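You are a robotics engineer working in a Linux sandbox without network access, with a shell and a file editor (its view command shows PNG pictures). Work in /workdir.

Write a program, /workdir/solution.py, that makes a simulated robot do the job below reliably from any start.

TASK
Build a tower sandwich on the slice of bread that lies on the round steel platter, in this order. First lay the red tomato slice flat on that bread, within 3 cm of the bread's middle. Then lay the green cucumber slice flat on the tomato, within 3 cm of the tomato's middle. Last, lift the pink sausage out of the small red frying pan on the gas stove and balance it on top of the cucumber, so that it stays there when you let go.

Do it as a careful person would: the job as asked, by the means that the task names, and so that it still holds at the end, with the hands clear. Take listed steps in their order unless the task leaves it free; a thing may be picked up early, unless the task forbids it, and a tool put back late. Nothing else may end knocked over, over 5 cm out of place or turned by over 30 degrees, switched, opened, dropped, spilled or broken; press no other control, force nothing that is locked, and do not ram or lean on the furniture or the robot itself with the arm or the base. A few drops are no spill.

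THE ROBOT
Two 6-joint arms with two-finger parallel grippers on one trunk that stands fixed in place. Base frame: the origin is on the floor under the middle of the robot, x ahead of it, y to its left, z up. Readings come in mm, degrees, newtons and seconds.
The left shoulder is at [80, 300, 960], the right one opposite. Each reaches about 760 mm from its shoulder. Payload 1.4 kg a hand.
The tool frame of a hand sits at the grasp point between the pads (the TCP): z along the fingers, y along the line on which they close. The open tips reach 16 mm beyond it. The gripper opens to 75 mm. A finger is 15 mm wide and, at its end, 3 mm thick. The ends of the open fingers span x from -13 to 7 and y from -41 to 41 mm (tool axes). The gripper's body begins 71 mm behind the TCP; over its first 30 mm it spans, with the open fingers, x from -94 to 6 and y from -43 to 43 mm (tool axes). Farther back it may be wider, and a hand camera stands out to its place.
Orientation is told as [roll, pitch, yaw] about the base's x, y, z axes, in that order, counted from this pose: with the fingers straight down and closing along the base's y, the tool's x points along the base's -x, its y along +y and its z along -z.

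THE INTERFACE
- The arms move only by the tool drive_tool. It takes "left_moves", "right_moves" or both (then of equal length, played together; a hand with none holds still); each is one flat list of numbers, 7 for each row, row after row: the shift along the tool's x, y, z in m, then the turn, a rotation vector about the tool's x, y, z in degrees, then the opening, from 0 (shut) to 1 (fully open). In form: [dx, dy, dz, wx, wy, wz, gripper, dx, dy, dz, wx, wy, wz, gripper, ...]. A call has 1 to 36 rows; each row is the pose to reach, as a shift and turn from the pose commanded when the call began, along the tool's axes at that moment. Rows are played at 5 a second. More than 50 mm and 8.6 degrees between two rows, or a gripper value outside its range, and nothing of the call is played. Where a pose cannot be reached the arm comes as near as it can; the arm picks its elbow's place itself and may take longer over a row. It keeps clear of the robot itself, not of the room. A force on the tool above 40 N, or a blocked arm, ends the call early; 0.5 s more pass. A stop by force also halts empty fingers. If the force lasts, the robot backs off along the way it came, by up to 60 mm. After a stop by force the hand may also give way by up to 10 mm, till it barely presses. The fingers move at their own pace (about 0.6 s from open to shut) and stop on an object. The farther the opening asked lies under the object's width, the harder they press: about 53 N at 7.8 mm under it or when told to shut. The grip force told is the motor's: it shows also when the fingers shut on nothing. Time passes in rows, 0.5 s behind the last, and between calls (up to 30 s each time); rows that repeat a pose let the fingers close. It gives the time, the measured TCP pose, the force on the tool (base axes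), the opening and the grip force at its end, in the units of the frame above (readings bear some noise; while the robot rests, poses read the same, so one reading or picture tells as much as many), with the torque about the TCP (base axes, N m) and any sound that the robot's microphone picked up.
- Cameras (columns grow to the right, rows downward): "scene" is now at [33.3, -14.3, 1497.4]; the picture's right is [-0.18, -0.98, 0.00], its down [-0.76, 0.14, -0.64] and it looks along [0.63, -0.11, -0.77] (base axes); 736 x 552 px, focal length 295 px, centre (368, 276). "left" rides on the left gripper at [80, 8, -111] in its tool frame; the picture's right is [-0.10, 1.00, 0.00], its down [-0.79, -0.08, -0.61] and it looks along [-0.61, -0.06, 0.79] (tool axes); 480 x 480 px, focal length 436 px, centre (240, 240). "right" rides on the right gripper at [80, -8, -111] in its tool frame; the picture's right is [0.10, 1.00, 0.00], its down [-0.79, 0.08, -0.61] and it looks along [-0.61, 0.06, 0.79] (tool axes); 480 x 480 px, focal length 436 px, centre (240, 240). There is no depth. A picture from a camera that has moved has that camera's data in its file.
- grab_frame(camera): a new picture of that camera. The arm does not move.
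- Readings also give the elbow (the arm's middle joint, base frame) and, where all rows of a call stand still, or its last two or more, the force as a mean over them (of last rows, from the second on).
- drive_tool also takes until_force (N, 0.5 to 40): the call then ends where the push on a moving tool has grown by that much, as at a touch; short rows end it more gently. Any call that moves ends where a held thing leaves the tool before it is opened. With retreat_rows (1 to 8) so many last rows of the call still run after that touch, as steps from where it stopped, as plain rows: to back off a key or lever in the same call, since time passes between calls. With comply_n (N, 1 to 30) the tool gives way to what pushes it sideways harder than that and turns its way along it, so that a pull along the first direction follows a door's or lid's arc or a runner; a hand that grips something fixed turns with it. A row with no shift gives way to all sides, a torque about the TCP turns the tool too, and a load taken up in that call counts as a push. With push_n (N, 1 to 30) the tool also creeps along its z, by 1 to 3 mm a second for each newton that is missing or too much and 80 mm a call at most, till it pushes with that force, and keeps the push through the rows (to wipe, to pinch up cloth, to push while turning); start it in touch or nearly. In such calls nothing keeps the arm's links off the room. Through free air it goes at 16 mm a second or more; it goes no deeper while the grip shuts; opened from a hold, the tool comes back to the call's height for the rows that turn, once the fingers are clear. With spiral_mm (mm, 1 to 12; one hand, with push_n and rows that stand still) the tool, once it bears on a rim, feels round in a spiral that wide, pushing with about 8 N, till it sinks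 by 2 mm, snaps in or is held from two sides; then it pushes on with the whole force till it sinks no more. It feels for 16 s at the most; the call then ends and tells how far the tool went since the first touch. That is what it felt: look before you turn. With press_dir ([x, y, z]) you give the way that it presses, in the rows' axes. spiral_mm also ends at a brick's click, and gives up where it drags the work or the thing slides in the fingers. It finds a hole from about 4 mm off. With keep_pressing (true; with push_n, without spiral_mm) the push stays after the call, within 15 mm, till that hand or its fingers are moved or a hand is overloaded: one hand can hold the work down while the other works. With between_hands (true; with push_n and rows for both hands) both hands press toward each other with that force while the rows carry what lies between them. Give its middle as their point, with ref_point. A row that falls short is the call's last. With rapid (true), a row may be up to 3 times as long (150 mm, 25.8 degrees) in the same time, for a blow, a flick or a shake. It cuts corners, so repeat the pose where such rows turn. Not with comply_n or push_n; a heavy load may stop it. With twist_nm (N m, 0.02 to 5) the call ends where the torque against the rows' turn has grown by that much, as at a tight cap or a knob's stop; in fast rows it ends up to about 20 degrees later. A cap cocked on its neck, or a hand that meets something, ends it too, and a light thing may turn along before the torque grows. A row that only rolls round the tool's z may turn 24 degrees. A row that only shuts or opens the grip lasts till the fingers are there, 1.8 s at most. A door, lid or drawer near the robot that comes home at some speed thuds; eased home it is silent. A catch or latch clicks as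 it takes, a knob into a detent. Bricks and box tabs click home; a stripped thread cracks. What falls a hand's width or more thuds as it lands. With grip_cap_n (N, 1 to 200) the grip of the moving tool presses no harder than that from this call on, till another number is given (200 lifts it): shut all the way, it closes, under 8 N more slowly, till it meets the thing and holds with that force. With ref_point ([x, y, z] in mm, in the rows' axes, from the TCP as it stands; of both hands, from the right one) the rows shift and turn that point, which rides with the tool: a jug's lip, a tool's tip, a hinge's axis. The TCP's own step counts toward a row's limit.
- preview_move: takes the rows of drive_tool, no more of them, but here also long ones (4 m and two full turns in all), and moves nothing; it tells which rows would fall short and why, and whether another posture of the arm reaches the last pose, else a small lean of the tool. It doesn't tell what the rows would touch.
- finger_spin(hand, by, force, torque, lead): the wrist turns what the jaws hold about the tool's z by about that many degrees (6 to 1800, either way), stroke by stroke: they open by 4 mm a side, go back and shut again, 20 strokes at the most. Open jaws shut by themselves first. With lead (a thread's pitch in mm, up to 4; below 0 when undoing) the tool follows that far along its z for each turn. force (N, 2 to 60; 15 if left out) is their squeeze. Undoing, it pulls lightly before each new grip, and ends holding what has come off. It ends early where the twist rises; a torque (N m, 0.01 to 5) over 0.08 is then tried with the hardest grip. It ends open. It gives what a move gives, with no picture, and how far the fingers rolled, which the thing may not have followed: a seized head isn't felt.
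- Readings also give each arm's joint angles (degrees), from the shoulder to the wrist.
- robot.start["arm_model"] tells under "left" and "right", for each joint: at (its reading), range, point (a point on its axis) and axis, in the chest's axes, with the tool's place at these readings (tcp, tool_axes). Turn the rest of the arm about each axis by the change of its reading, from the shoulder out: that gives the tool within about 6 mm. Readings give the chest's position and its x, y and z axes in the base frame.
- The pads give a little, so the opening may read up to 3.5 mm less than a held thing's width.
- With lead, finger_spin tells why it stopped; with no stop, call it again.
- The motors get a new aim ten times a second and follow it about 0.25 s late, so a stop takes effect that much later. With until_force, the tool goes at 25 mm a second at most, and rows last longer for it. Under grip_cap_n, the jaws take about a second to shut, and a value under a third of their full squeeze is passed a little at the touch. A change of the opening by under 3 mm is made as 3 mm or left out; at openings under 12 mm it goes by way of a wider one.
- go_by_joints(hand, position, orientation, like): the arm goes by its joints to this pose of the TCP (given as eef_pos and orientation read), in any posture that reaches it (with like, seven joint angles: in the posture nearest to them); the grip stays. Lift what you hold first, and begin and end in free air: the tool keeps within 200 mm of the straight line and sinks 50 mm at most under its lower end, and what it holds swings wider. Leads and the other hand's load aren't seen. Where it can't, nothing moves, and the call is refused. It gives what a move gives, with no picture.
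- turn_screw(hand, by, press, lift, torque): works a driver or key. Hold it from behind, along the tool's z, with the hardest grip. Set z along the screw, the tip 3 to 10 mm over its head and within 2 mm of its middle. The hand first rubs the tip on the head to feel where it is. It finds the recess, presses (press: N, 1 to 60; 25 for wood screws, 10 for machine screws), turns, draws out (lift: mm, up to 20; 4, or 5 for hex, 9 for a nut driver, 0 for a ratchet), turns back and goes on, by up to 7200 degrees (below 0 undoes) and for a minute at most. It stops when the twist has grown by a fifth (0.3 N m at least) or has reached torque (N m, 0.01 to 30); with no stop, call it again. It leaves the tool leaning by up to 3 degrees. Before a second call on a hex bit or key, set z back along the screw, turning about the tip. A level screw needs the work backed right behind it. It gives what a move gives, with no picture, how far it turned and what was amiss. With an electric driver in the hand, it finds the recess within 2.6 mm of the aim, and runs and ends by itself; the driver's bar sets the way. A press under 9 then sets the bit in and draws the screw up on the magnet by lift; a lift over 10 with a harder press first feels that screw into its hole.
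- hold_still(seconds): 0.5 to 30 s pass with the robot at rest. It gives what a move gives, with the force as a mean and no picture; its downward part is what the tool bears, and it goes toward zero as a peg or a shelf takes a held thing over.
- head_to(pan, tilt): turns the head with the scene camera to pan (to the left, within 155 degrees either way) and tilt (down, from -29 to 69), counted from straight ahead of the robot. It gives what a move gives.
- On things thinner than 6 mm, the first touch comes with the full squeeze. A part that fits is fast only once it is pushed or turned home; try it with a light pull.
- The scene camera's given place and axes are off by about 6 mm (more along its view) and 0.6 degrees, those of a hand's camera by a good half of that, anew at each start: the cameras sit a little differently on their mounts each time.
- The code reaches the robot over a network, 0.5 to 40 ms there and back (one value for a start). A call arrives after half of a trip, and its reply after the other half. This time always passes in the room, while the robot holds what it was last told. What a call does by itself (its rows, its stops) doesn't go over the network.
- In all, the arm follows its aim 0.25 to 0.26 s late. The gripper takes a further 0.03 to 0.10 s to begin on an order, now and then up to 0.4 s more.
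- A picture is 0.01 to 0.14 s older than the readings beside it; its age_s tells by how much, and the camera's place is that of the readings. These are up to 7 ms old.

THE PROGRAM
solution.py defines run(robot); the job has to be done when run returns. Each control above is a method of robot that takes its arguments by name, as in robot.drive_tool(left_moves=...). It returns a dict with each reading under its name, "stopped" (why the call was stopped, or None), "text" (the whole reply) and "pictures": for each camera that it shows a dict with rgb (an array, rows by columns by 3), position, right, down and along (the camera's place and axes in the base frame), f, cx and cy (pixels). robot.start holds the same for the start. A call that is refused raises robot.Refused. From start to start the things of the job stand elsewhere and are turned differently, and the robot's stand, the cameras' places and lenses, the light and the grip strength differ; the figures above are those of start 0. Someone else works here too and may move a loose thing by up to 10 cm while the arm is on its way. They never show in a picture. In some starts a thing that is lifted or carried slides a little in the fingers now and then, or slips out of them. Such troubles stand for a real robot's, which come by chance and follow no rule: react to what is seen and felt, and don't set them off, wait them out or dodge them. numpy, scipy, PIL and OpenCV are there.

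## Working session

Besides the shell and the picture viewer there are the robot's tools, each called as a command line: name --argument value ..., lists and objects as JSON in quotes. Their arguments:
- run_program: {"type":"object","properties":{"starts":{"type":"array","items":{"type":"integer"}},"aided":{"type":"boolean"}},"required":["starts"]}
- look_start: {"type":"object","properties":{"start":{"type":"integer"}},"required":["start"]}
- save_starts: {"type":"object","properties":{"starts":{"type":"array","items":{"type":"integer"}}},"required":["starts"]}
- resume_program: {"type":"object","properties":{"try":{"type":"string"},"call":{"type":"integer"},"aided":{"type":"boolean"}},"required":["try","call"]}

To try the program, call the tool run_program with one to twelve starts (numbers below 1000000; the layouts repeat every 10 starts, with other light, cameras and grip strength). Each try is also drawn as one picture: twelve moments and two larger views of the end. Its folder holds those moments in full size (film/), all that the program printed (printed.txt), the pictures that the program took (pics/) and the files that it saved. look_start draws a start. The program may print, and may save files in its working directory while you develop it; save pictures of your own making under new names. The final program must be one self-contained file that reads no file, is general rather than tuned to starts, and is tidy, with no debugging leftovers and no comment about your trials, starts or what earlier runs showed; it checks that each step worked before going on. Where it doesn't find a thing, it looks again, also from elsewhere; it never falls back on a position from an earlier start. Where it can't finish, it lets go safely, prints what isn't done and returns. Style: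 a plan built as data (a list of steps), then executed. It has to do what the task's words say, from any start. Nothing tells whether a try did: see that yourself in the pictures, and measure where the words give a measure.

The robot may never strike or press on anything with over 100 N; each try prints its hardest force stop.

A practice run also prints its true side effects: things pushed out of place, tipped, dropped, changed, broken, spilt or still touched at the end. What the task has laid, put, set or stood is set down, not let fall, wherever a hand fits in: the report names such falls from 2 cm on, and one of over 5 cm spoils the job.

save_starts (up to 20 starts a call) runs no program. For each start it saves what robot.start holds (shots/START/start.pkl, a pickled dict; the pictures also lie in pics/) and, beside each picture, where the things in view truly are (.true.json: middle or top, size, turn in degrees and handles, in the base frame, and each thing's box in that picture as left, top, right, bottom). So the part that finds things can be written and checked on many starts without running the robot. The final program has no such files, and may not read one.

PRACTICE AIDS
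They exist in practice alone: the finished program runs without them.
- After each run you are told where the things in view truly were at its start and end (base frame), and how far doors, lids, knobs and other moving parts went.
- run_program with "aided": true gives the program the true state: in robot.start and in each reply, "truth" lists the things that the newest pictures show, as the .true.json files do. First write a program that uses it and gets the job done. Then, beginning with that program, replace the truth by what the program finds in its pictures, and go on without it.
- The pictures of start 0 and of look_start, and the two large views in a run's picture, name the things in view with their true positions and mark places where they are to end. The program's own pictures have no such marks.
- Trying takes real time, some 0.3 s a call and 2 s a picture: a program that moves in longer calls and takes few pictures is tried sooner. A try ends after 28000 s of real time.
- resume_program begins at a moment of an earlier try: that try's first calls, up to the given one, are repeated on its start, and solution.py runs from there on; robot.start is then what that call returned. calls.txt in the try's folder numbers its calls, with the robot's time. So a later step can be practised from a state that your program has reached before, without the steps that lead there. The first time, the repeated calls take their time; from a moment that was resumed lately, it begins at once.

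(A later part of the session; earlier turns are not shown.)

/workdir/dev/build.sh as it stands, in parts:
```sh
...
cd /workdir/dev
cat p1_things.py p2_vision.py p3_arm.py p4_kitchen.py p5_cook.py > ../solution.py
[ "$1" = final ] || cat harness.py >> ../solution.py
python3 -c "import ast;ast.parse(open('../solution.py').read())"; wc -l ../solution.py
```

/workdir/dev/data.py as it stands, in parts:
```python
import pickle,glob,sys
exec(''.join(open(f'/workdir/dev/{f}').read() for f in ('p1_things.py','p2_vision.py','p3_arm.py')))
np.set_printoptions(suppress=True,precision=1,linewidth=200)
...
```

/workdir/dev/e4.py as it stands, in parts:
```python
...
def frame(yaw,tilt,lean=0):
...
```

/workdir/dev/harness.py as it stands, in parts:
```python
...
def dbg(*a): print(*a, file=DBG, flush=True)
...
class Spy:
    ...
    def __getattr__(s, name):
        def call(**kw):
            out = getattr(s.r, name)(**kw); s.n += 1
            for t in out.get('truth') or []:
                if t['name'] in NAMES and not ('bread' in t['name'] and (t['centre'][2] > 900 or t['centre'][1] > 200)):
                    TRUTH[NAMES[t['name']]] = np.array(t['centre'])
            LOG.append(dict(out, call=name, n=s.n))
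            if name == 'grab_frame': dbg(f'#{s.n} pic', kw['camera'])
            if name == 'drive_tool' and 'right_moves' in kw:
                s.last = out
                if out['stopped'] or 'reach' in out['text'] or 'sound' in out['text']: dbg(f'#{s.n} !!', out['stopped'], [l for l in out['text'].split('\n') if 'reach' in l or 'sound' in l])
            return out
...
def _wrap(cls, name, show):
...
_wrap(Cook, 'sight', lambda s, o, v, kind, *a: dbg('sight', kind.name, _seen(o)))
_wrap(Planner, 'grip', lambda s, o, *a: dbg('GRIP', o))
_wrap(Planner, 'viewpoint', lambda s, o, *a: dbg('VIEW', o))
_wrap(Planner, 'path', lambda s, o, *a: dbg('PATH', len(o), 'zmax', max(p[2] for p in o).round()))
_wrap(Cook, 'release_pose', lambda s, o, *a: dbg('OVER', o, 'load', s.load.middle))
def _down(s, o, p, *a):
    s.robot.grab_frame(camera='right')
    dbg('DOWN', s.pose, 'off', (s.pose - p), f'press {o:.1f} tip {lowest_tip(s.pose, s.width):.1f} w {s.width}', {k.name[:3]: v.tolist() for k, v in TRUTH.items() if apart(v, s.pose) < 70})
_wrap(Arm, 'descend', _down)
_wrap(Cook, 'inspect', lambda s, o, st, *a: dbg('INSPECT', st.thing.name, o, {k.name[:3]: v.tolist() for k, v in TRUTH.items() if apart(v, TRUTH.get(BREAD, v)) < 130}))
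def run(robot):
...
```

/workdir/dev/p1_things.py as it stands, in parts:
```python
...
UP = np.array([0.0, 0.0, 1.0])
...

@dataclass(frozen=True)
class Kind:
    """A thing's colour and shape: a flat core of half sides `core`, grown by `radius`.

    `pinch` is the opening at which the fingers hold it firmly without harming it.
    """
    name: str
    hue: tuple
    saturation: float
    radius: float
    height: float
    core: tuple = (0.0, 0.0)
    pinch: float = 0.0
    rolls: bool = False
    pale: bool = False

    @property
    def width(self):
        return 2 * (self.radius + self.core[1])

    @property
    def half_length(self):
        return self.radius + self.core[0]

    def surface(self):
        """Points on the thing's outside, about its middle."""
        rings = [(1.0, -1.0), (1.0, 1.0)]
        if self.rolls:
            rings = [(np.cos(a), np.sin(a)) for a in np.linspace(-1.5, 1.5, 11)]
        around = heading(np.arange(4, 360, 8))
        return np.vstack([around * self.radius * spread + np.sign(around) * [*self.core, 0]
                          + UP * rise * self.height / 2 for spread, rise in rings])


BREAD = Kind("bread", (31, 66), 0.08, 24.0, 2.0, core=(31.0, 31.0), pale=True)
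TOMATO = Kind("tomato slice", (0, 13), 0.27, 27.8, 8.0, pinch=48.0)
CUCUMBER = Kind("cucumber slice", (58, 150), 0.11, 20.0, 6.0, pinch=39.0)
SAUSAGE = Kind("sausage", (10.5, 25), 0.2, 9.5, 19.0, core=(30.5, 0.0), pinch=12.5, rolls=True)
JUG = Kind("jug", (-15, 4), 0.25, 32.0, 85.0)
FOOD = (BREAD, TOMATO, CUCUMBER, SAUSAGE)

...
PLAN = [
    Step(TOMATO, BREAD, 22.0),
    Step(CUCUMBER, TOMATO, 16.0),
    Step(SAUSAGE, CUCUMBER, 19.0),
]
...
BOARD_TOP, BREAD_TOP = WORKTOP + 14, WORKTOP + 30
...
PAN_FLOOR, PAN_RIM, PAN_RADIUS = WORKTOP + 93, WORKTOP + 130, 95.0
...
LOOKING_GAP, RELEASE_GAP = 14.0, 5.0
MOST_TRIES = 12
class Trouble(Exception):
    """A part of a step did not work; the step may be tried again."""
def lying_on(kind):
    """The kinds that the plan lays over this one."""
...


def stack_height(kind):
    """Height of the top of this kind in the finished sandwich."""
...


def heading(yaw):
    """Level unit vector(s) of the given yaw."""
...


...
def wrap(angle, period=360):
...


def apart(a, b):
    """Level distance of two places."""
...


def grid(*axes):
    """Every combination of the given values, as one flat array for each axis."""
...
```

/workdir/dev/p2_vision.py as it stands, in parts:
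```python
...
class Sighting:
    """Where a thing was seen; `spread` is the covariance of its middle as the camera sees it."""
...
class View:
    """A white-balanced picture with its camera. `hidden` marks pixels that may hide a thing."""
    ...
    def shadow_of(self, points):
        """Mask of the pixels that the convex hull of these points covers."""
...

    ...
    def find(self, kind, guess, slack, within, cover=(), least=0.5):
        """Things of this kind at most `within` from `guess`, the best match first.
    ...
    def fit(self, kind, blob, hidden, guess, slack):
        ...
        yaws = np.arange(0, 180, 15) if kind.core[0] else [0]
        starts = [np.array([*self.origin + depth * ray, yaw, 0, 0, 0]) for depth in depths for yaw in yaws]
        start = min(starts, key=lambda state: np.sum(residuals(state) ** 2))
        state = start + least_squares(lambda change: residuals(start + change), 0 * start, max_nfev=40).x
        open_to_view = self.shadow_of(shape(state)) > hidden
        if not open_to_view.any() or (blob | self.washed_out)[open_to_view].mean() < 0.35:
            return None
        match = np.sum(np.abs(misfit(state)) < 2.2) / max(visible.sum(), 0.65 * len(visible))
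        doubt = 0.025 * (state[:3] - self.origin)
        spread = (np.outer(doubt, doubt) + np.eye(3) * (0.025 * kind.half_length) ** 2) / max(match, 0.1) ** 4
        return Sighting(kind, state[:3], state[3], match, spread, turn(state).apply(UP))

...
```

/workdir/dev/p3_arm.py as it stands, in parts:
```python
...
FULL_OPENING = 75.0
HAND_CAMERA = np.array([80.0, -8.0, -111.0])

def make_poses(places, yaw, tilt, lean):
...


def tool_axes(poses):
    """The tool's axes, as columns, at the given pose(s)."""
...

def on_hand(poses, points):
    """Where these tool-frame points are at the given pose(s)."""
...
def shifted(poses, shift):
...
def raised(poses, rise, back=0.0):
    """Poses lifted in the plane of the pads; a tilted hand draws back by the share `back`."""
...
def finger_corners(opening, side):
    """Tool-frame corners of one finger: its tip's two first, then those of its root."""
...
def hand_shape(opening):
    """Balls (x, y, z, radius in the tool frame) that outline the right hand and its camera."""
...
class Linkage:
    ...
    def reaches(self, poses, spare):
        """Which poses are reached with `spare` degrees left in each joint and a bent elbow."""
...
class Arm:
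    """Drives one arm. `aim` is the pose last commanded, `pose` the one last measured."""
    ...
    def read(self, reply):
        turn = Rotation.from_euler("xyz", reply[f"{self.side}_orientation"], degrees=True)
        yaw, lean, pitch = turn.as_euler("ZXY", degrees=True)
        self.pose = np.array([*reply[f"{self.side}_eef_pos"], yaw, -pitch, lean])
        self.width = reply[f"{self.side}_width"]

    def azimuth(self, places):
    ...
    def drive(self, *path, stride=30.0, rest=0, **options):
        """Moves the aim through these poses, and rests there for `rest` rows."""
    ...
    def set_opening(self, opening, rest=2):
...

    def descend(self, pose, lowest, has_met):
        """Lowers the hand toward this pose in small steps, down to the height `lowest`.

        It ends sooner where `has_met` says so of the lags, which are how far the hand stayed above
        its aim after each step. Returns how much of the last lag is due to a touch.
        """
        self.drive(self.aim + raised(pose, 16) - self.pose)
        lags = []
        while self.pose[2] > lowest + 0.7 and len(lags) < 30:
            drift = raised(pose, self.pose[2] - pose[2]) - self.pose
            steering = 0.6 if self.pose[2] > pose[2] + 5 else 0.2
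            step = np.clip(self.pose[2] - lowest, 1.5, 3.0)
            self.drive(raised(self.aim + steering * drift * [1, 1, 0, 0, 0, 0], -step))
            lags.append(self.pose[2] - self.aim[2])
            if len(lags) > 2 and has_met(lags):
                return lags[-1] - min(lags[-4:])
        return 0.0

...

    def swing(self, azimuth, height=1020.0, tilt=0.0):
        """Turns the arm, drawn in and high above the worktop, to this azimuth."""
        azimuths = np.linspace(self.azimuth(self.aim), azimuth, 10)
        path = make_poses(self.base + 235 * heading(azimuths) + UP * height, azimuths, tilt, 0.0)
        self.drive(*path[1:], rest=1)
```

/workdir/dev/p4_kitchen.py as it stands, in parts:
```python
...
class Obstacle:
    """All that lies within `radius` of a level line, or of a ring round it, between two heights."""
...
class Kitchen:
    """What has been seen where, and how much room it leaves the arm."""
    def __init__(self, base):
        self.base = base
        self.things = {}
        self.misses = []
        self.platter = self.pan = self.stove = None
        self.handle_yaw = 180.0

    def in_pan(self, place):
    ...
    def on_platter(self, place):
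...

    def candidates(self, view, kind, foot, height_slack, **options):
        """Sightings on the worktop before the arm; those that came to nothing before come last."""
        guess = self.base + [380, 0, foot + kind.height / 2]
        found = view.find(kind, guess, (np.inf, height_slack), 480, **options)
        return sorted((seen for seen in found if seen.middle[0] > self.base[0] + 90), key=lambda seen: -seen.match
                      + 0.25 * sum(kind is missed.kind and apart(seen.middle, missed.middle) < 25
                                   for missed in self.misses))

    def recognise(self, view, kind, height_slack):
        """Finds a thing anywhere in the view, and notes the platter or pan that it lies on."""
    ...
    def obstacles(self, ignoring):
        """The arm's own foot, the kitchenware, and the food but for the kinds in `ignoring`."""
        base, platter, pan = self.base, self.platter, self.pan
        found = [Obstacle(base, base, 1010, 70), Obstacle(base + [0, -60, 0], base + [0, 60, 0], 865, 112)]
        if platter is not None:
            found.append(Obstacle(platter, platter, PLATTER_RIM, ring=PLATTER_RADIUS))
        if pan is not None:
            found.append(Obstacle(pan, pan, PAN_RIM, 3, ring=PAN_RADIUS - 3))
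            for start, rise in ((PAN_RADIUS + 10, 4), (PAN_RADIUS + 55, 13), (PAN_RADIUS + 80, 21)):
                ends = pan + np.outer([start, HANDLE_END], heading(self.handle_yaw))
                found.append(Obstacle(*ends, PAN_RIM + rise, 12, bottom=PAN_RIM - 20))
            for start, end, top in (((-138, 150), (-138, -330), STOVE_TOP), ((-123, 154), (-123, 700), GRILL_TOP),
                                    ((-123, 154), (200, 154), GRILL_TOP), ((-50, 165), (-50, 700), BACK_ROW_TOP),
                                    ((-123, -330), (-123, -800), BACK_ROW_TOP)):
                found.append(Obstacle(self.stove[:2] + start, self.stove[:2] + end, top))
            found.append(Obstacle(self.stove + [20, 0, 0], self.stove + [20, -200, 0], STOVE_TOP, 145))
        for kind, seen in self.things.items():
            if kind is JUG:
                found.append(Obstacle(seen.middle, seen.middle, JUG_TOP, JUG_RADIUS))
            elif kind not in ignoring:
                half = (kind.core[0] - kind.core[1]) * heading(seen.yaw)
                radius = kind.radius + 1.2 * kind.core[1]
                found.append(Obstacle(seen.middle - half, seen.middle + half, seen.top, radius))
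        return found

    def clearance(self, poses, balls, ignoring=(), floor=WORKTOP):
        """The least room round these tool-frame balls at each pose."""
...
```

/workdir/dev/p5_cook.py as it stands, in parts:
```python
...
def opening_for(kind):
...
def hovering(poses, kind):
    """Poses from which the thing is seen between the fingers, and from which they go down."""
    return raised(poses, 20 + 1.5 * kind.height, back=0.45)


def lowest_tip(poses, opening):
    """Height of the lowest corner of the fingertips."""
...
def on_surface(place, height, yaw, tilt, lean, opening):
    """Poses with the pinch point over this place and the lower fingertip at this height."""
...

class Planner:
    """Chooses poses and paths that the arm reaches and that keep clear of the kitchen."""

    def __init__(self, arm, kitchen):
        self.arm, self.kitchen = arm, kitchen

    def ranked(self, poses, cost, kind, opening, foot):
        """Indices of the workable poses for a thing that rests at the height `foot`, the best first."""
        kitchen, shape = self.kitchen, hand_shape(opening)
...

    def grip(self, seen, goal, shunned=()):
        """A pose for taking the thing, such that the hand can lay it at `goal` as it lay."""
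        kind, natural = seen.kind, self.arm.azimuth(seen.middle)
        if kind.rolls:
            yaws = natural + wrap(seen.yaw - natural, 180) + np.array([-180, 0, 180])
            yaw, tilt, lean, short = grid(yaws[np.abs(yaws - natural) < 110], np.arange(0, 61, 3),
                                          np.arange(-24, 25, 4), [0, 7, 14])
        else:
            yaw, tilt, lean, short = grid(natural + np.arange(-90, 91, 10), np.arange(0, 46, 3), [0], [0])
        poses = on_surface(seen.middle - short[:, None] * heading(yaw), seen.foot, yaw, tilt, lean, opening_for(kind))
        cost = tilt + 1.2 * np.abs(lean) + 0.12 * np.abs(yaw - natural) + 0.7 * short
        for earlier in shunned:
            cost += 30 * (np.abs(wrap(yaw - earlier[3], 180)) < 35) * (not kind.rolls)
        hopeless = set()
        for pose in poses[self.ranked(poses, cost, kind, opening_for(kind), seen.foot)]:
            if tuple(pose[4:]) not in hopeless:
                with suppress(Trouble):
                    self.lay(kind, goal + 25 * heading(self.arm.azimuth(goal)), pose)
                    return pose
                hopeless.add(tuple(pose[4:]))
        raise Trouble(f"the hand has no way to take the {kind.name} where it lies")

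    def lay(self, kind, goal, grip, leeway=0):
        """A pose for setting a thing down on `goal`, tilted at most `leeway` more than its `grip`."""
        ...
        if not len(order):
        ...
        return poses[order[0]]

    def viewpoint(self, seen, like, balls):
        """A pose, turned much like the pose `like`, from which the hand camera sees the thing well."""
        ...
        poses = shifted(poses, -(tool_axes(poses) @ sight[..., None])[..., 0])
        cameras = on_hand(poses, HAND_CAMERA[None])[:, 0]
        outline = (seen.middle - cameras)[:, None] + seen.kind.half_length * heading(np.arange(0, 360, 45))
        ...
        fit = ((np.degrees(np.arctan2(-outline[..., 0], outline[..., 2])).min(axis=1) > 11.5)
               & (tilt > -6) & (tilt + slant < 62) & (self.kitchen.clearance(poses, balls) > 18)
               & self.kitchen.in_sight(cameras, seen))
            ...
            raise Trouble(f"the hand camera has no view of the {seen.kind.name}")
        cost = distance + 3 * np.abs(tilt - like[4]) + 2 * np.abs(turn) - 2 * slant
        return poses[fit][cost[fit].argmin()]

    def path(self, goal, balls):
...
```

```bash
cd /workdir/dev; python3 - <<'E'
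def sub(f,a,b):
    s=open(f).read(); assert s.count(a)==1,(f,a,s.count(a)); open(f,'w').write(s.replace(a,b))
def between(f,a,b,new):
    s=open(f).read(); i=s.index(a); j=s.index(b,i) if b else len(s); open(f,'w').write(s[:i]+new+s[j:])
sub('p2_vision.py','doubt = 0.025 *','doubt = 0.04 *')
open('p2_vision.py','a').write('''
class Gauge:
    """Joins what the cameras tell of the hand position at which the load rests on its base.

    Each reading compares the two things within one picture, so that the errors of that camera's
    own place drop out. A camera's newest reading replaces its last.
    """

    def __init__(self, guess):
        self.readings = {"guess": (guess, np.diag([40.0, 40.0, 8.0]) ** 2)}

    def note(self, camera, hand, held, base):
        way = base.middle - held.middle + UP * (base.kind.height + held.kind.height) / 2
        spread = held.spread + base.spread + np.eye(3) * (0.06 * np.linalg.norm(way)) ** 2
        self.readings[camera] = hand[:3] + way, spread

    def position(self):
        places, spreads = map(np.array, zip(*self.readings.values()))
        weights = np.linalg.inv(spreads)
        return np.linalg.solve(weights.sum(axis=0), np.einsum("nij,nj->i", weights, places))

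''')
# ---------------- arm
sub('p3_arm.py','HAND_CAMERA = np.array([80.0, -8.0, -111.0])','HAND_CAMERA = np.array([80.0, 0.0, -111.0])')
sub('p3_arm.py','''        self.width = reply[f"{self.side}_width"]
''','''        self.width, self.squeeze = reply[f"{self.side}_width"], reply[f"{self.side}_gripper_force"]
''')
between('p3_arm.py','    def descend(self','    def swing','''    def pinch(self, kind):
        """Closes the fingers on a thing, no farther than it takes to hold it; tells if they do."""
        self.set_opening(kind.width + 4)
        for opening in (kind.pinch, kind.pinch - 3):
            self.set_opening(opening, rest=4)
            if self.squeeze > 1.8:
                return self.width < kind.width + 5
        return False

    def descend(self, pose, beyond=0.0):
        """Lowers the hand in small steps to this pose, or up to `beyond` past it, till it is stopped.

        Returns how far the aim then lies under what stopped the hand, or 0 if nothing did. The
        farther the arm is stretched, the more the hand sticks and slips even in free air.
        """
        if self.pose[2] > pose[2] + 19:
            self.drive(self.aim + raised(pose, 16) - self.pose)
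        lowest, stickiness = pose[2] - beyond, 3.5 + apart(pose, self.base) / 110
        lags = []
        while self.pose[2] > lowest + 0.7 and len(lags) < 30:
            drift = raised(pose, self.pose[2] - pose[2]) - self.pose
            steering = 0.6 if self.pose[2] > pose[2] + 5 or not beyond else 0.2
            step = np.clip(self.pose[2] - lowest, 1.5, 3.0)
            self.drive(raised(self.aim + steering * drift * [1, 1, 0, 0, 0, 0], -step))
            lags.append(self.pose[2] - self.aim[2])
            if lags[-1] - min(lags[-5:]) > stickiness:
                return lags[-1] - min(lags[-5:])
        return 0.0

    def touch_down(self, pose):
        """Sets the fingertips lightly on the hard surface near this pose."""
        press = self.descend(pose, beyond=24)
        if not press:
            raise Trouble("the fingers met nothing where they should have touched down")
        self.drive(raised(self.aim, press + 1))

    def ease_down(self, pose):
        """Lowers the hand to this pose in free air; it backs off if it meets anything."""
        press = self.descend(pose)
        if press:
            self.drive(raised(self.aim, press + 4))

''')
# ---------------- kitchen
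sub('p4_kitchen.py','''        self.platter = self.pan = self.stove = None
''','''        self.platter = self.pan = self.stove = self.lookout = None
''')
between('p4_kitchen.py','        """The arm\'s own foot','        if platter is not None','''        """The arms' own feet, the watching hand, the kitchenware, and the food but for `ignoring`."""
        platter, pan, found = self.platter, self.pan, []
        for foot in (self.base, self.base * [1, -1, 1]):
            found += [Obstacle(foot, foot, 1010, 70), Obstacle(foot + [0, -60, 0], foot + [0, 60, 0], 865, 112)]
        if self.lookout is not None:
            tip, wrist = on_hand(self.lookout, np.array([[0, 0, 0], [0, 0, -260]]))
            found.append(Obstacle(tip, wrist, np.inf, 60, bottom=tip[2] - 35))
''')
sub('p4_kitchen.py','Obstacle(pan, pan, PAN_RIM, 3,','Obstacle(pan, pan, pan[2], 3,')
sub('p4_kitchen.py','Obstacle(*ends, PAN_RIM + rise, 12, bottom=PAN_RIM - 20)','Obstacle(*ends, pan[2] + rise, 12, bottom=pan[2] - 20)')
# ---------------- cook
f='p5_cook.py'
sub(f,'return raised(poses, 20 + 1.5 * kind.height, back=0.45)','return raised(poses, 28 + kind.height, back=0.6)')
between(f,'    def grip(self','    def lay(self','''    def grip(self, seen, goal, shunned=(), like=None):
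        """A pose for taking the thing, such that the hand can lay it at `goal` as it lay.

        It is turned other than the grips in `shunned` where it can be, and much as `like` if given.
        """
        kind, natural = seen.kind, self.arm.azimuth(seen.middle)
        yaws, tilts, leans, shorts = natural + np.arange(-90, 91, 10), np.arange(0, 46, 3), [0], [0]
        if kind.rolls:
            yaws = natural + wrap(seen.yaw - natural, 180) + np.array([-180, 0, 180])
            yaws = yaws[np.abs(yaws - natural) < 110]
            tilts, leans, shorts = np.arange(0, 61, 3), np.arange(-24, 25, 4), [0, 7, 14, 21]
        if like is not None:
            yaws, tilts, leans = [like[3]], like[4] + np.array([0, -3, 3]), [like[5]]
        yaw, tilt, lean, short = grid(yaws, tilts, leans, shorts)
        poses = on_surface(seen.middle - short[:, None] * heading(yaw), seen.foot, yaw, tilt, lean, opening_for(kind))
        cost = tilt + 1.2 * np.abs(lean) + 0.12 * np.abs(yaw - natural) + 0.06 * short ** 2
        if like is not None:
            cost += 3 * np.abs(tilt - like[4])
        for earlier in shunned:
            cost += 30 * (np.abs(wrap(yaw - earlier[3], 180)) < 35)
        hopeless = set()
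        for pose in poses[self.ranked(poses, cost, kind, opening_for(kind), seen.foot)]:
            if tuple(pose[4:]) not in hopeless:
                with suppress(Trouble):
                    self.lay(kind, goal + 25 * heading(self.arm.azimuth(goal)), pose)
                    return pose
                hopeless.add(tuple(pose[4:]))
        raise Trouble(f"the hand has no way to take the {kind.name} where it lies")

''')
sub(f,'''class Planner:''','''def looking_at(place, yaw, tilt, lean, slant, distance):
    """Poses whose camera has this place `distance` away, `slant` degrees off the fingers' direction."""
    sight = HAND_CAMERA + distance[:, None] * heading(slant + 90)[..., [0, 2, 1]]
    poses = make_poses(place, yaw, tilt, lean)
    return shifted(poses, -(tool_axes(poses) @ sight[..., None])[..., 0])


class Planner:''')
between(f,'    def viewpoint(self','        cameras = on_hand','''    def viewpoint(self, seen, yaw, balls):
        """A pose, turned by about this yaw, from which the hand camera sees the thing well."""
        turn, tilt, slant, distance = grid([-40, -20, 0, 20, 40], np.arange(0, 46, 5), [17, 22, 27],
                                           np.arange(210, 400, 30))
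        poses = looking_at(seen.middle, yaw + turn, tilt, 0.0, slant, distance)
''')
sub(f,'& (tilt > -6) & (tilt + slant < 62)','& (tilt + slant < 62)')
sub(f,'3 * np.abs(tilt - like[4]) + 2 * np.abs(turn) - 2 * slant\n        return poses[fit][cost[fit].argmin()]\n','''3 * np.abs(tilt - 8) + 2 * np.abs(turn) - 2 * slant
        return poses[fit][cost[fit].argmin()]

    def side_view(self, place):
        """A pose from which the left hand's camera sees this place from low down on its left."""
        yaw, distance = grid([-65, -75, -55, -85], np.array([320, 300, 345]))
        poses = looking_at(place, yaw, 41.0, 0.0, 21.0, distance)
        fit = self.arm.linkage.reaches(poses, 3) & (self.kitchen.clearance(poses, hand_shape(FULL_OPENING)) > 20)
        if not fit.any():
            raise Trouble("the left hand has no view of the sandwich")
        return poses[fit][0]
''')
between(f,'@dataclass\nclass Load','',open('/dev/stdin').read() if False else '''@dataclass
class Load:
    """What the hand holds, how it was taken, and where its middle is in the tool frame."""
    kind: Kind
    grip: np.ndarray
    middle: np.ndarray
    width: float

    def seen_at(self, pose):
        """Where the load should be when the hand has this pose."""
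        return Sighting(self.kind, on_hand(pose, self.middle[None])[0], pose[3], spread=np.eye(3) * 5.0 ** 2)


class Cook:
    """The right hand does the work; the left one lends its camera for a view from the side."""
    HEAD_POSES = ((-18, 52), (-40, 60), (5, 45))
    SEARCH_AZIMUTHS = (-35, 0, 35)
    PARKED_RIGHT, PARKED_LEFT = -88, 68

    def __init__(self, robot):
        self.robot = robot
        self.arm, self.left_arm = Arm(robot, "right"), Arm(robot, "left")
        self.kitchen = Kitchen(self.arm.base)
        self.planner, self.left_planner = Planner(self.arm, self.kitchen), Planner(self.left_arm, self.kitchen)
        self.things = self.kitchen.things
        self.load = self.watched = None
        self.done = set()
        self.failed_grips = []

    # ---- moving

    def outline(self):
        """Balls round the hand and what it holds."""
        if self.load is None:
            return hand_shape(self.arm.width)
        kind, grip = self.load.kind, self.load.grip
        surface = Rotation.from_rotvec(UP * np.radians(grip[3])).apply(kind.surface()[::5])
        held = self.load.middle + surface @ tool_axes(grip)
        return np.vstack([hand_shape(self.arm.width), np.c_[held, np.zeros(len(held))]])

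    def travel(self, goal):
        offset = self.arm.aim - self.arm.pose
        path = self.planner.path(goal, self.outline())
        shares = np.linspace(1, 0, len(path))
        self.arm.drive(*[pose + share * offset for pose, share in zip(path, shares)][1:], rest=1)
        self.check_load()

    def park(self):
        """Takes the working hand up and out of the head camera's view."""
        arm = self.arm
        if arm.pose[2] < 990 or apart(arm.pose, arm.base) > 300:
            self.travel(arm.drawn_in(np.clip(arm.azimuth(arm.pose), -40, 30)))
        arm.swing(self.PARKED_RIGHT)

    def move_left_hand(self, goal):
        self.kitchen.lookout = self.watched = None
        self.left_arm.drive(*self.left_planner.path(goal, hand_shape(FULL_OPENING))[1:], rest=1)

    def watch(self, place):
        """Has the left hand's camera on this place."""
        if self.watched is None or apart(self.watched, place) > 45:
            self.kitchen.lookout = None
            self.move_left_hand(self.left_planner.side_view(place))
            self.kitchen.lookout, self.watched = self.left_arm.pose, place

    def check_load(self):
        if self.load and self.arm.squeeze < 0.8:
            raise Trouble(f"the {self.load.kind.name} slipped out of the hand")

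    # ---- looking

    def picture(self, camera):
        return View(self.robot.grab_frame(camera=camera)["pictures"][camera])

    def view_from(self, arm):
        view = self.picture(arm.side)
        for side in (-1, 1):
            view.hidden |= view.shadow_of(on_hand(arm.pose, finger_corners(arm.width, side)))
        return view

    def survey(self, step):
        """Finds what the step needs: with the head first, then with the hand from several sides."""
        wanted = [kind for kind in (*FOOD, JUG) if not (self.is_stacked(kind) and kind in self.things)]
        needed = {BREAD, step.thing, step.base}

        def note(view, height_slack):
            for kind in list(wanted):
                seen = self.kitchen.recognise(view, kind, height_slack)
                if seen:
                    self.things[kind] = seen
                    wanted.remove(kind)
            return not needed.intersection(wanted)

        self.park()
        for pan, tilt in self.HEAD_POSES:
            self.robot.head_to(pan=pan, tilt=tilt)
            if note(self.picture("scene"), 3):
                return
        self.move_left_hand(self.left_arm.drawn_in(self.PARKED_LEFT))
        for azimuth in self.SEARCH_AZIMUTHS:
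            self.arm.swing(azimuth, tilt=8.0)
            if note(self.view_from(self.arm), 15):
                return self.park()
        raise Trouble("not found: " + ", ".join(kind.name for kind in needed.intersection(wanted)))

    def is_stacked(self, kind):
        return kind is BREAD or any(step.thing is kind for step in self.done)

    def look_for(self, view, kind, slack, within):
        """The best sighting of a thing near where it was last seen, if there is one."""
        guess = self.things[kind].middle.copy()
        if self.is_stacked(kind):
            guess[2] = stack_height(kind) - kind.height / 2
        return next(iter(view.find(kind, guess, slack, within, lying_on(kind))), None)

    def sight(self, view, kind, slack, within):
        """Looks for a thing with the working hand's camera, and notes where it is now."""
        seen = self.look_for(view, kind, slack, within)
        if seen:
            self.kitchen.note(seen)
        return seen

    def approach(self, target, yaw, needed):
        """Brings the hand camera near `target`, from one side or another, till it sees the needed kinds."""
        for turn in (0, 25):
            self.travel(self.planner.viewpoint(self.things[target], yaw + turn, self.outline()))
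            view = self.view_from(self.arm)
            missing = [kind for kind in needed if not self.sight(view, kind, (60, 15), 130)]
            if not missing:
                return view
        self.lose(missing)

    def lose(self, kinds):
        self.kitchen.misses += [self.things.pop(kind) for kind in kinds]
        self.done -= {step for step in PLAN if step.thing in kinds}
        raise Trouble(f"the {kinds[0].name} is not where it was seen")

    # ---- taking and laying

    def pick_up(self, kind, goal):
        arm = self.arm
        arm.set_opening(opening_for(kind), rest=0)
        self.approach(kind, arm.azimuth(self.things[kind].middle), [kind])
        grip = self.planner.grip(self.things[kind], goal, self.failed_grips)
        self.failed_grips.append(grip)
        self.travel(hovering(grip, kind))
        seen = self.sight(self.view_from(arm), kind, (15, 10), 30)
        if not seen:
            raise Trouble(f"the {kind.name} is no longer under the hand")
        grip = self.planner.grip(seen, goal, like=grip)
        if self.kitchen.on_platter(grip):
            arm.ease_down(raised(grip, 2))
        else:
            arm.touch_down(grip)
            if grip[5]:
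                arm.set_opening(kind.width + 8)
                arm.touch_down(raised(grip, arm.pose[2] - grip[2]))
        if not arm.pinch(kind):
            raise Trouble(f"the fingers did not close on the {kind.name}")
        middle = np.append(seen.middle[:2], lowest_tip(arm.pose, arm.width) + kind.height / 2)
        self.load = Load(kind, arm.pose, (middle - arm.pose[:3]) @ tool_axes(arm.pose) * [1, 0, 1], arm.width)
        del self.things[kind]
        self.failed_grips.clear()
        self.lift(kind)
        self.check_load()

    def lift(self, kind):
        """Rises from a surface to where the hand may travel."""
        low = self.arm.aim
        self.arm.drive(raised(low, 22), raised(hovering(low, kind), 6), stride=10, rest=1)

    def hover_over(self, base):
        """Brings the load over `base`; returns the hand's turn, a gauge, and the base as seen from the side."""
        arm, load = self.arm, self.load
        for _ in range(3):
            pose = self.planner.lay(load.kind, self.top_of(base), load.grip, leeway=6)
            pose[:2] += (self.things[base].middle - load.seen_at(pose).middle)[:2]
            self.travel(hovering(pose, load.kind))
            gauge, side_view = Gauge(pose[:3]), self.view_from(self.left_arm)
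            from_side = self.look_for(side_view, base, (60, 30), 130)
            self.gauge_from_side(gauge, side_view, from_side)
            self.gauge_from_above(gauge, base)
            shift = (gauge.position() - pose[:3]) * [1, 1, 0]
            self.things[base].middle = self.things[base].middle + shift
            if len(gauge.readings) == 3 and np.linalg.norm(shift) < 25:
                break
        if len(gauge.readings) == 1:
            self.lose([base])
        return pose[3:], gauge, from_side

    def gauge_from_side(self, gauge, view, base):
        held = view.find(self.load.kind, self.load.seen_at(self.arm.pose).middle, (60, 40), 60)
        if held and base:
            gauge.note("side", self.arm.pose, held[0], base)

    def gauge_from_above(self, gauge, base):
        view, expected = self.view_from(self.arm), self.load.seen_at(self.arm.pose)
        held = view.find(self.load.kind, expected.middle, (20, 20), 30) + [expected]
        seen = self.look_for(view, base, (40, 20), 60)
        if seen:
            gauge.note("above", self.arm.pose, held[0], seen)

    def lay_on(self, base):
        """Lines the load up just over the middle of `base`, and lets it go without pressing on anything."""
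        turn, gauge, from_side = self.hover_over(base)
        for _ in range(3):
            before = gauge.position()
            self.arm.ease_down(np.append(before + UP * LOOKING_GAP, turn))
            self.gauge_from_side(gauge, self.view_from(self.left_arm), from_side)
            self.gauge_from_above(gauge, base)
            if np.linalg.norm(gauge.position() - before) < 5:
                break
        self.set_down(np.append(gauge.position() + UP * RELEASE_GAP, turn))

    def set_down(self, pose):
        """Lowers the load to this pose, lets go and rises."""
        arm, load = self.arm, self.load
        arm.ease_down(pose)
        self.check_load()
        self.things[load.kind], self.load = load.seen_at(arm.pose), None
        arm.set_opening(load.kind.width + 6, rest=4)
        arm.set_opening(load.kind.width + 18)
        self.lift(load.kind)

    def inspect(self, step, yaw):
        """Whether the step's thing is seen to lie on its base; earlier steps are checked again."""
        self.arm.set_opening(FULL_OPENING, rest=0)
        view = self.approach(BREAD, yaw, [step.thing, step.base])
        upper, lower = self.things[step.thing], self.things[step.base]
        for earlier in PLAN[PLAN.index(step)::-1]:
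            if earlier is not step:
                upper, lower = lower, self.sight(view, earlier.base, (30, 15), 70)
            if upper and lower:
                lies_right = apart(upper.middle, lower.middle) <= earlier.tolerance
                (self.done.add if lies_right else self.done.discard)(earlier)
        return step in self.done

    def top_of(self, kind):
        return np.append(self.things[kind].middle[:2], stack_height(kind))

    def carry_out(self, step):
        self.survey(step)
        goal = self.top_of(step.base)
        self.watch(goal)
        if apart(self.things[step.thing].middle, goal) < 45 and self.inspect(step, self.arm.azimuth(goal)):
            return
        self.pick_up(step.thing, goal)
        self.lay_on(step.base)
        if not self.inspect(step, self.arm.pose[3]):
            raise Trouble(f"the {step.thing.name} is not in its place on the {step.base.name}")

    def let_go(self):
        """Puts back what the hand still holds, and lifts the open hand off whatever it touches."""
        arm, load = self.arm, self.load
        with suppress(Trouble, self.robot.Refused):
            arm.drive(arm.aim, rest=2)
            self.check_load()
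            if load:
                self.travel(hovering(load.grip, load.kind))
                self.set_down(raised(load.grip, RELEASE_GAP))
                return
        self.load = None
        with suppress(Trouble, self.robot.Refused):
            arm.set_opening(max(arm.opening, arm.width + 18))
            room = self.kitchen.clearance(arm.pose[None], self.outline(), floor=BOARD_TOP)[0]
            if room < 15 or self.kitchen.in_pan(arm.pose):
                arm.drive(raised(arm.aim, 30, back=0.45), stride=10)


def run(robot):
    cook = Cook(robot)
    cook.left_arm.swing(cook.PARKED_LEFT)
    for _ in range(MOST_TRIES):
        step = next((step for step in PLAN if step not in cook.done), None)
        if step is None:
            break
        try:
            cook.carry_out(step)
            print(f"The {step.thing.name} lies on the {step.base.name}.")
        except (Trouble, robot.Refused) as trouble:
            print(f"Trouble with the {step.thing.name}: {trouble}.")
            cook.let_go()
    with suppress(Trouble, robot.Refused):
        cook.park()
    for step in PLAN:
        if step not in cook.done:
            print(f"Not done: the {step.thing.name} does not lie on the {step.base.name}.")
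''')
between('p3_arm.py','    def swing','','''    def drawn_in(self, azimuth, tilt=0.0):
        """Pose(s) near the arm's foot and high above the worktop."""
        return make_poses(self.base + 235 * heading(azimuth) + UP * 1020, azimuth, tilt, 0.0)

    def swing(self, azimuth, tilt=0.0):
        """Turns the drawn-in arm to this azimuth."""
        self.drive(*self.drawn_in(np.linspace(self.azimuth(self.aim), azimuth, 10)[1:], tilt), rest=1)

''')
sub('p4_kitchen.py','''    def candidates(self''','''    def note(self, seen):
        """Takes a new sighting of a known thing. The pan is seen with the same error as what lies in it."""
        last = self.things[seen.kind].middle
        if self.in_pan(last) and apart(seen.middle, last) < 45:
            self.pan = np.append((self.pan + seen.middle - last)[:2], seen.foot + PAN_RIM - PAN_FLOOR)
        self.things[seen.kind] = seen

    def candidates(self''')
# harness
f='harness.py'
sub(f,"_wrap(Cook, 'release_pose', lambda s, o, *a: dbg('OVER', o, 'load', s.load.middle))\n",'''def _gauge(s, o, cam, hand, held, base):
    B = np.array([heading(hand[3]), heading(hand[3] + 90), UP]); rest = {TOMATO: 10.5, CUCUMBER: 7, SAUSAGE: 13.5}[held.kind]
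    true = hand[:3] + TRUTH[base.kind] + UP * rest - TRUTH[held.kind]
    dbg('GAUGE', held.kind.name[:3], cam, f'gap{hand[2] - true[2]:.0f} m{held.match:.1f}/{base.match:.1f}', 'this', B @ (s.readings[cam][0] - true), 'all', B @ (s.position() - true))
_wrap(Gauge, 'note', _gauge)
_wrap(Arm, 'pinch', lambda s, o, k: dbg('PINCH', k.name[:3], o, s.width, s.squeeze, 'moved', TRUTH[k] - LASTDOWN.get(k, 0)))
LASTDOWN = {}
''')
between(f,'def _down',"_wrap(Cook, 'inspect'",'''def _down(s, o, p, *a, **k):
    LASTDOWN.update(TRUTH)
    dbg('DOWN', s.pose, 'off', (s.pose - p)[:3], f'press {o:.1f} tip {lowest_tip(s.pose, s.width):.1f}', {k.name[:3]: v.tolist() for k, v in TRUTH.items() if apart(v, s.pose) < 70})
_wrap(Arm, 'descend', _down)
''')
sub(f,"lambda s, o, *a: dbg('GRIP', o))","lambda s, o, *a, **k: dbg('GRIP', o))")
sub(f,"if name == 'drive_tool' and 'right_moves' in kw:","if name == 'drive_tool':")
sub(f,"'reach' in out['text'] or","'reach' in out['text'] or 'short' in out['text'] or 'other arm' in out['text'] or")
sub(f,"if 'reach' in l or","if 'reach' in l or 'short' in l or 'other arm' in l or")
E
cat > t_plan.py <<'E'
import pickle,time,sys
exec(''.join(open(f).read() for f in ('p1_things.py','p2_vision.py','p3_arm.py','p4_kitchen.py','p5_cook.py')))
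np.set_printoptions(suppress=True,precision=0,linewidth=220)
class R: pass
TOM=[(410,-439),(452,-552),(363,-488),(360,-377),(491,-456),(412,-505),(381,-441),(473,-439),(224,-364),(343,-414)]
OFF=[(0,0),(0,0),(-100,0),(-100,0),(0,50),(0,0),(-50,50),(-50,50),(-150,50),(-100,0)]
def world(s,err=(0,0,0)):
    r=R(); r.start=pickle.load(open(f'../shots/{s}/start.pkl','rb')); c=Cook(r); o=np.array([*OFF[s%10],0.]); K=c.kitchen
    K.platter=o+[468,-25,837]; K.stove=o+[728,-328,930]; K.pan=K.stove+err; K.handle_yaw=173
    for k,p,y in((BREAD,o+[468,-27,829],0),(TOMATO,np.array([*TOM[s%10],804.]),0),(CUCUMBER,o+[420,-220,817],0),(SAUSAGE,o+[738,-348,903]+err,-41),(JUG,o+[452,-680,862],0)): c.things[k]=Sighting(k,p,y)
    l=c.left_arm; l.pose=l.aim=l.drawn_in(68.); g=c.left_planner.side_view(c.top_of(BREAD)); c.left_planner.path(g,hand_shape(75)); K.lookout=g
    return c
def sim(c,verbose=True):
    P=c.planner; a=c.arm
    def go(g):
        p=P.path(g,c.outline()); a.pose=a.aim=g; return f'{max(q[2] for q in p):.0f}'
    for st in PLAN:
        t0=time.time(); a.pose=a.aim=a.drawn_in(-88.); a.width=opening_for(st.thing); o=[]; goal=c.top_of(st.base); seen=c.things[st.thing]
        try:
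            v=P.viewpoint(seen,a.azimuth(seen.middle),c.outline()); o+=['view',v[3:5],go(v)]
            g=P.grip(seen,goal); o+=['grip',g,go(hovering(g,st.thing))]; g=P.grip(seen,goal,like=g)
            c.load=Load(st.thing,g,(seen.middle-g[:3])@tool_axes(g),st.thing.width); del c.things[st.thing]; a.width=st.thing.pinch
            l=P.lay(st.thing,goal,g,6); o+=['lay',l[3:].round(),go(hovering(l,st.thing))]
            c.load=None; c.things[st.thing]=Sighting(st.thing,goal+UP*st.thing.height/2,l[3]); a.width=75
            v=P.viewpoint(c.things[BREAD],l[3],c.outline()); o+=['insp',v[2:5],go(v)]
            go(a.drawn_in(np.clip(a.azimuth(a.pose),-40,30)))
        except Trouble as e:
            o+=['TROUBLE',e]; c.load=None; c.things[st.thing]=Sighting(st.thing,goal+UP*st.thing.height/2,0)
        if verbose or 'TROUBLE' in [x for x in o if isinstance(x,str)]: print(st.thing.name[:3],*o,f'{time.time()-t0:.1f}s')
if __name__=='__main__':
  for s in (0,1,2,4,7,8): c=world(s); print('layout',s,'left',c.kitchen.lookout); sim(c)
E
python3 t_plan.py | sed 's/\. / /g; s/  */ /g'
```

```text
layout 0 left [405 108 949 -65 41 0.]
tom view [-22 10.] 1020 grip [ 409 -438 817 -22 12 0.] 876 lay [34 12 0.] 938 insp [901 34 10.] 901 1.7s
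cuc view [13 10.] 1020 grip [ 418 -220 831 13 15 0.] 889 lay [34 15 0.] 889 insp [901 34 10.] 901 1.7s
sau view [-4 40.] 1033 grip [ 729 -342 911 -41 60 8.] 1033 lay [34 60 8.] 976 insp [901 34 10.] 907 2.5s
layout 1 left [405 108 949 -65 41 0.]
tom view [-33 20.] 1020 grip [ 452 -550 817 -93 18 0.] 891 lay [34 18 0.] 1000 insp [901 34 10.] 901 1.7s
cuc view [13 10.] 1020 grip [ 418 -220 831 13 15 0.] 889 lay [34 15 0.] 889 insp [901 34 10.] 901 1.6s
sau view [-4 40.] 1033 grip [ 729 -342 911 -41 60 8.] 1033 lay [34 60 8.] 976 insp [901 34 10.] 907 2.3s
layout 2 left [305 108 949 -65 41 0.]
tom view [-32 10.] 1020 grip [ 363 -488 816 -32 0 0.] 876 lay [42 0 0.] 998 insp [901 42 10.] 901 1.7s
cuc view [17 10.] 1020 grip [ 320 -220 830 17 0 0.] 902 lay [42 0 0.] 888 insp [901 42 10.] 901 1.5s
sau view [-5 30.] 1020 grip [ 634 -344 910 -41 39 0.] 961 lay [42 39 0.] 974 insp [901 42 10.] 908 2.4s
layout 4 left [405 158 949 -65 41 0.]
tom view [-20 10.] 1020 grip [ 489 -455 817 -20 18 0.] 876 lay [38 18 0.] 1000 insp [899 38 15.] 899 2.1s
cuc view [20 10.] 1020 grip [ 418 -171 831 20 21 0.] 889 lay [38 21 0.] 889 insp [899 38 15.] 899 1.6s
sau view [ 0 40.] 1035 grip [ 724 -287 911 -41 60 8.] 1033 lay [38 60 8.] 976 insp [899 38 15.] 907 2.3s
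layout 7 left [355 158 949 -65 41 0.]
tom view [-19 10.] 1020 grip [ 471 -439 817 1 18 0.] 876 lay [42 18 0.] 1000 insp [901 42 10.] 901 1.9s
cuc view [23 10.] 1020 grip [ 369 -171 831 23 12 0.] 889 lay [42 12 0.] 889 insp [901 42 10.] 901 1.6s
sau view [ 0 35.] 1020 grip [ 681 -292 909 -41 54 0.] 989 lay [42 54 0.] 976 insp [901 42 10.] 906 2.6s
layout 8 left [255 158 949 -65 41 0.]
tom view [-21 5.] 1020 grip [ 224 -364 816 9 0 0.] 951 lay [45 0 0.] 981 insp [925 45 10.] 925 1.6s
cuc view [32 10.] 1020 grip [ 270 -170 830 32 0 0.] 889 lay [51 0 0.] 888 insp [895 51 20.] 895 1.5s
sau view [ 0 20.] 1020 grip [ 585 -297 913 -41 24 4.] 969 lay [51 24 4.] 981 insp [895 51 20.] 909 2.7s
```

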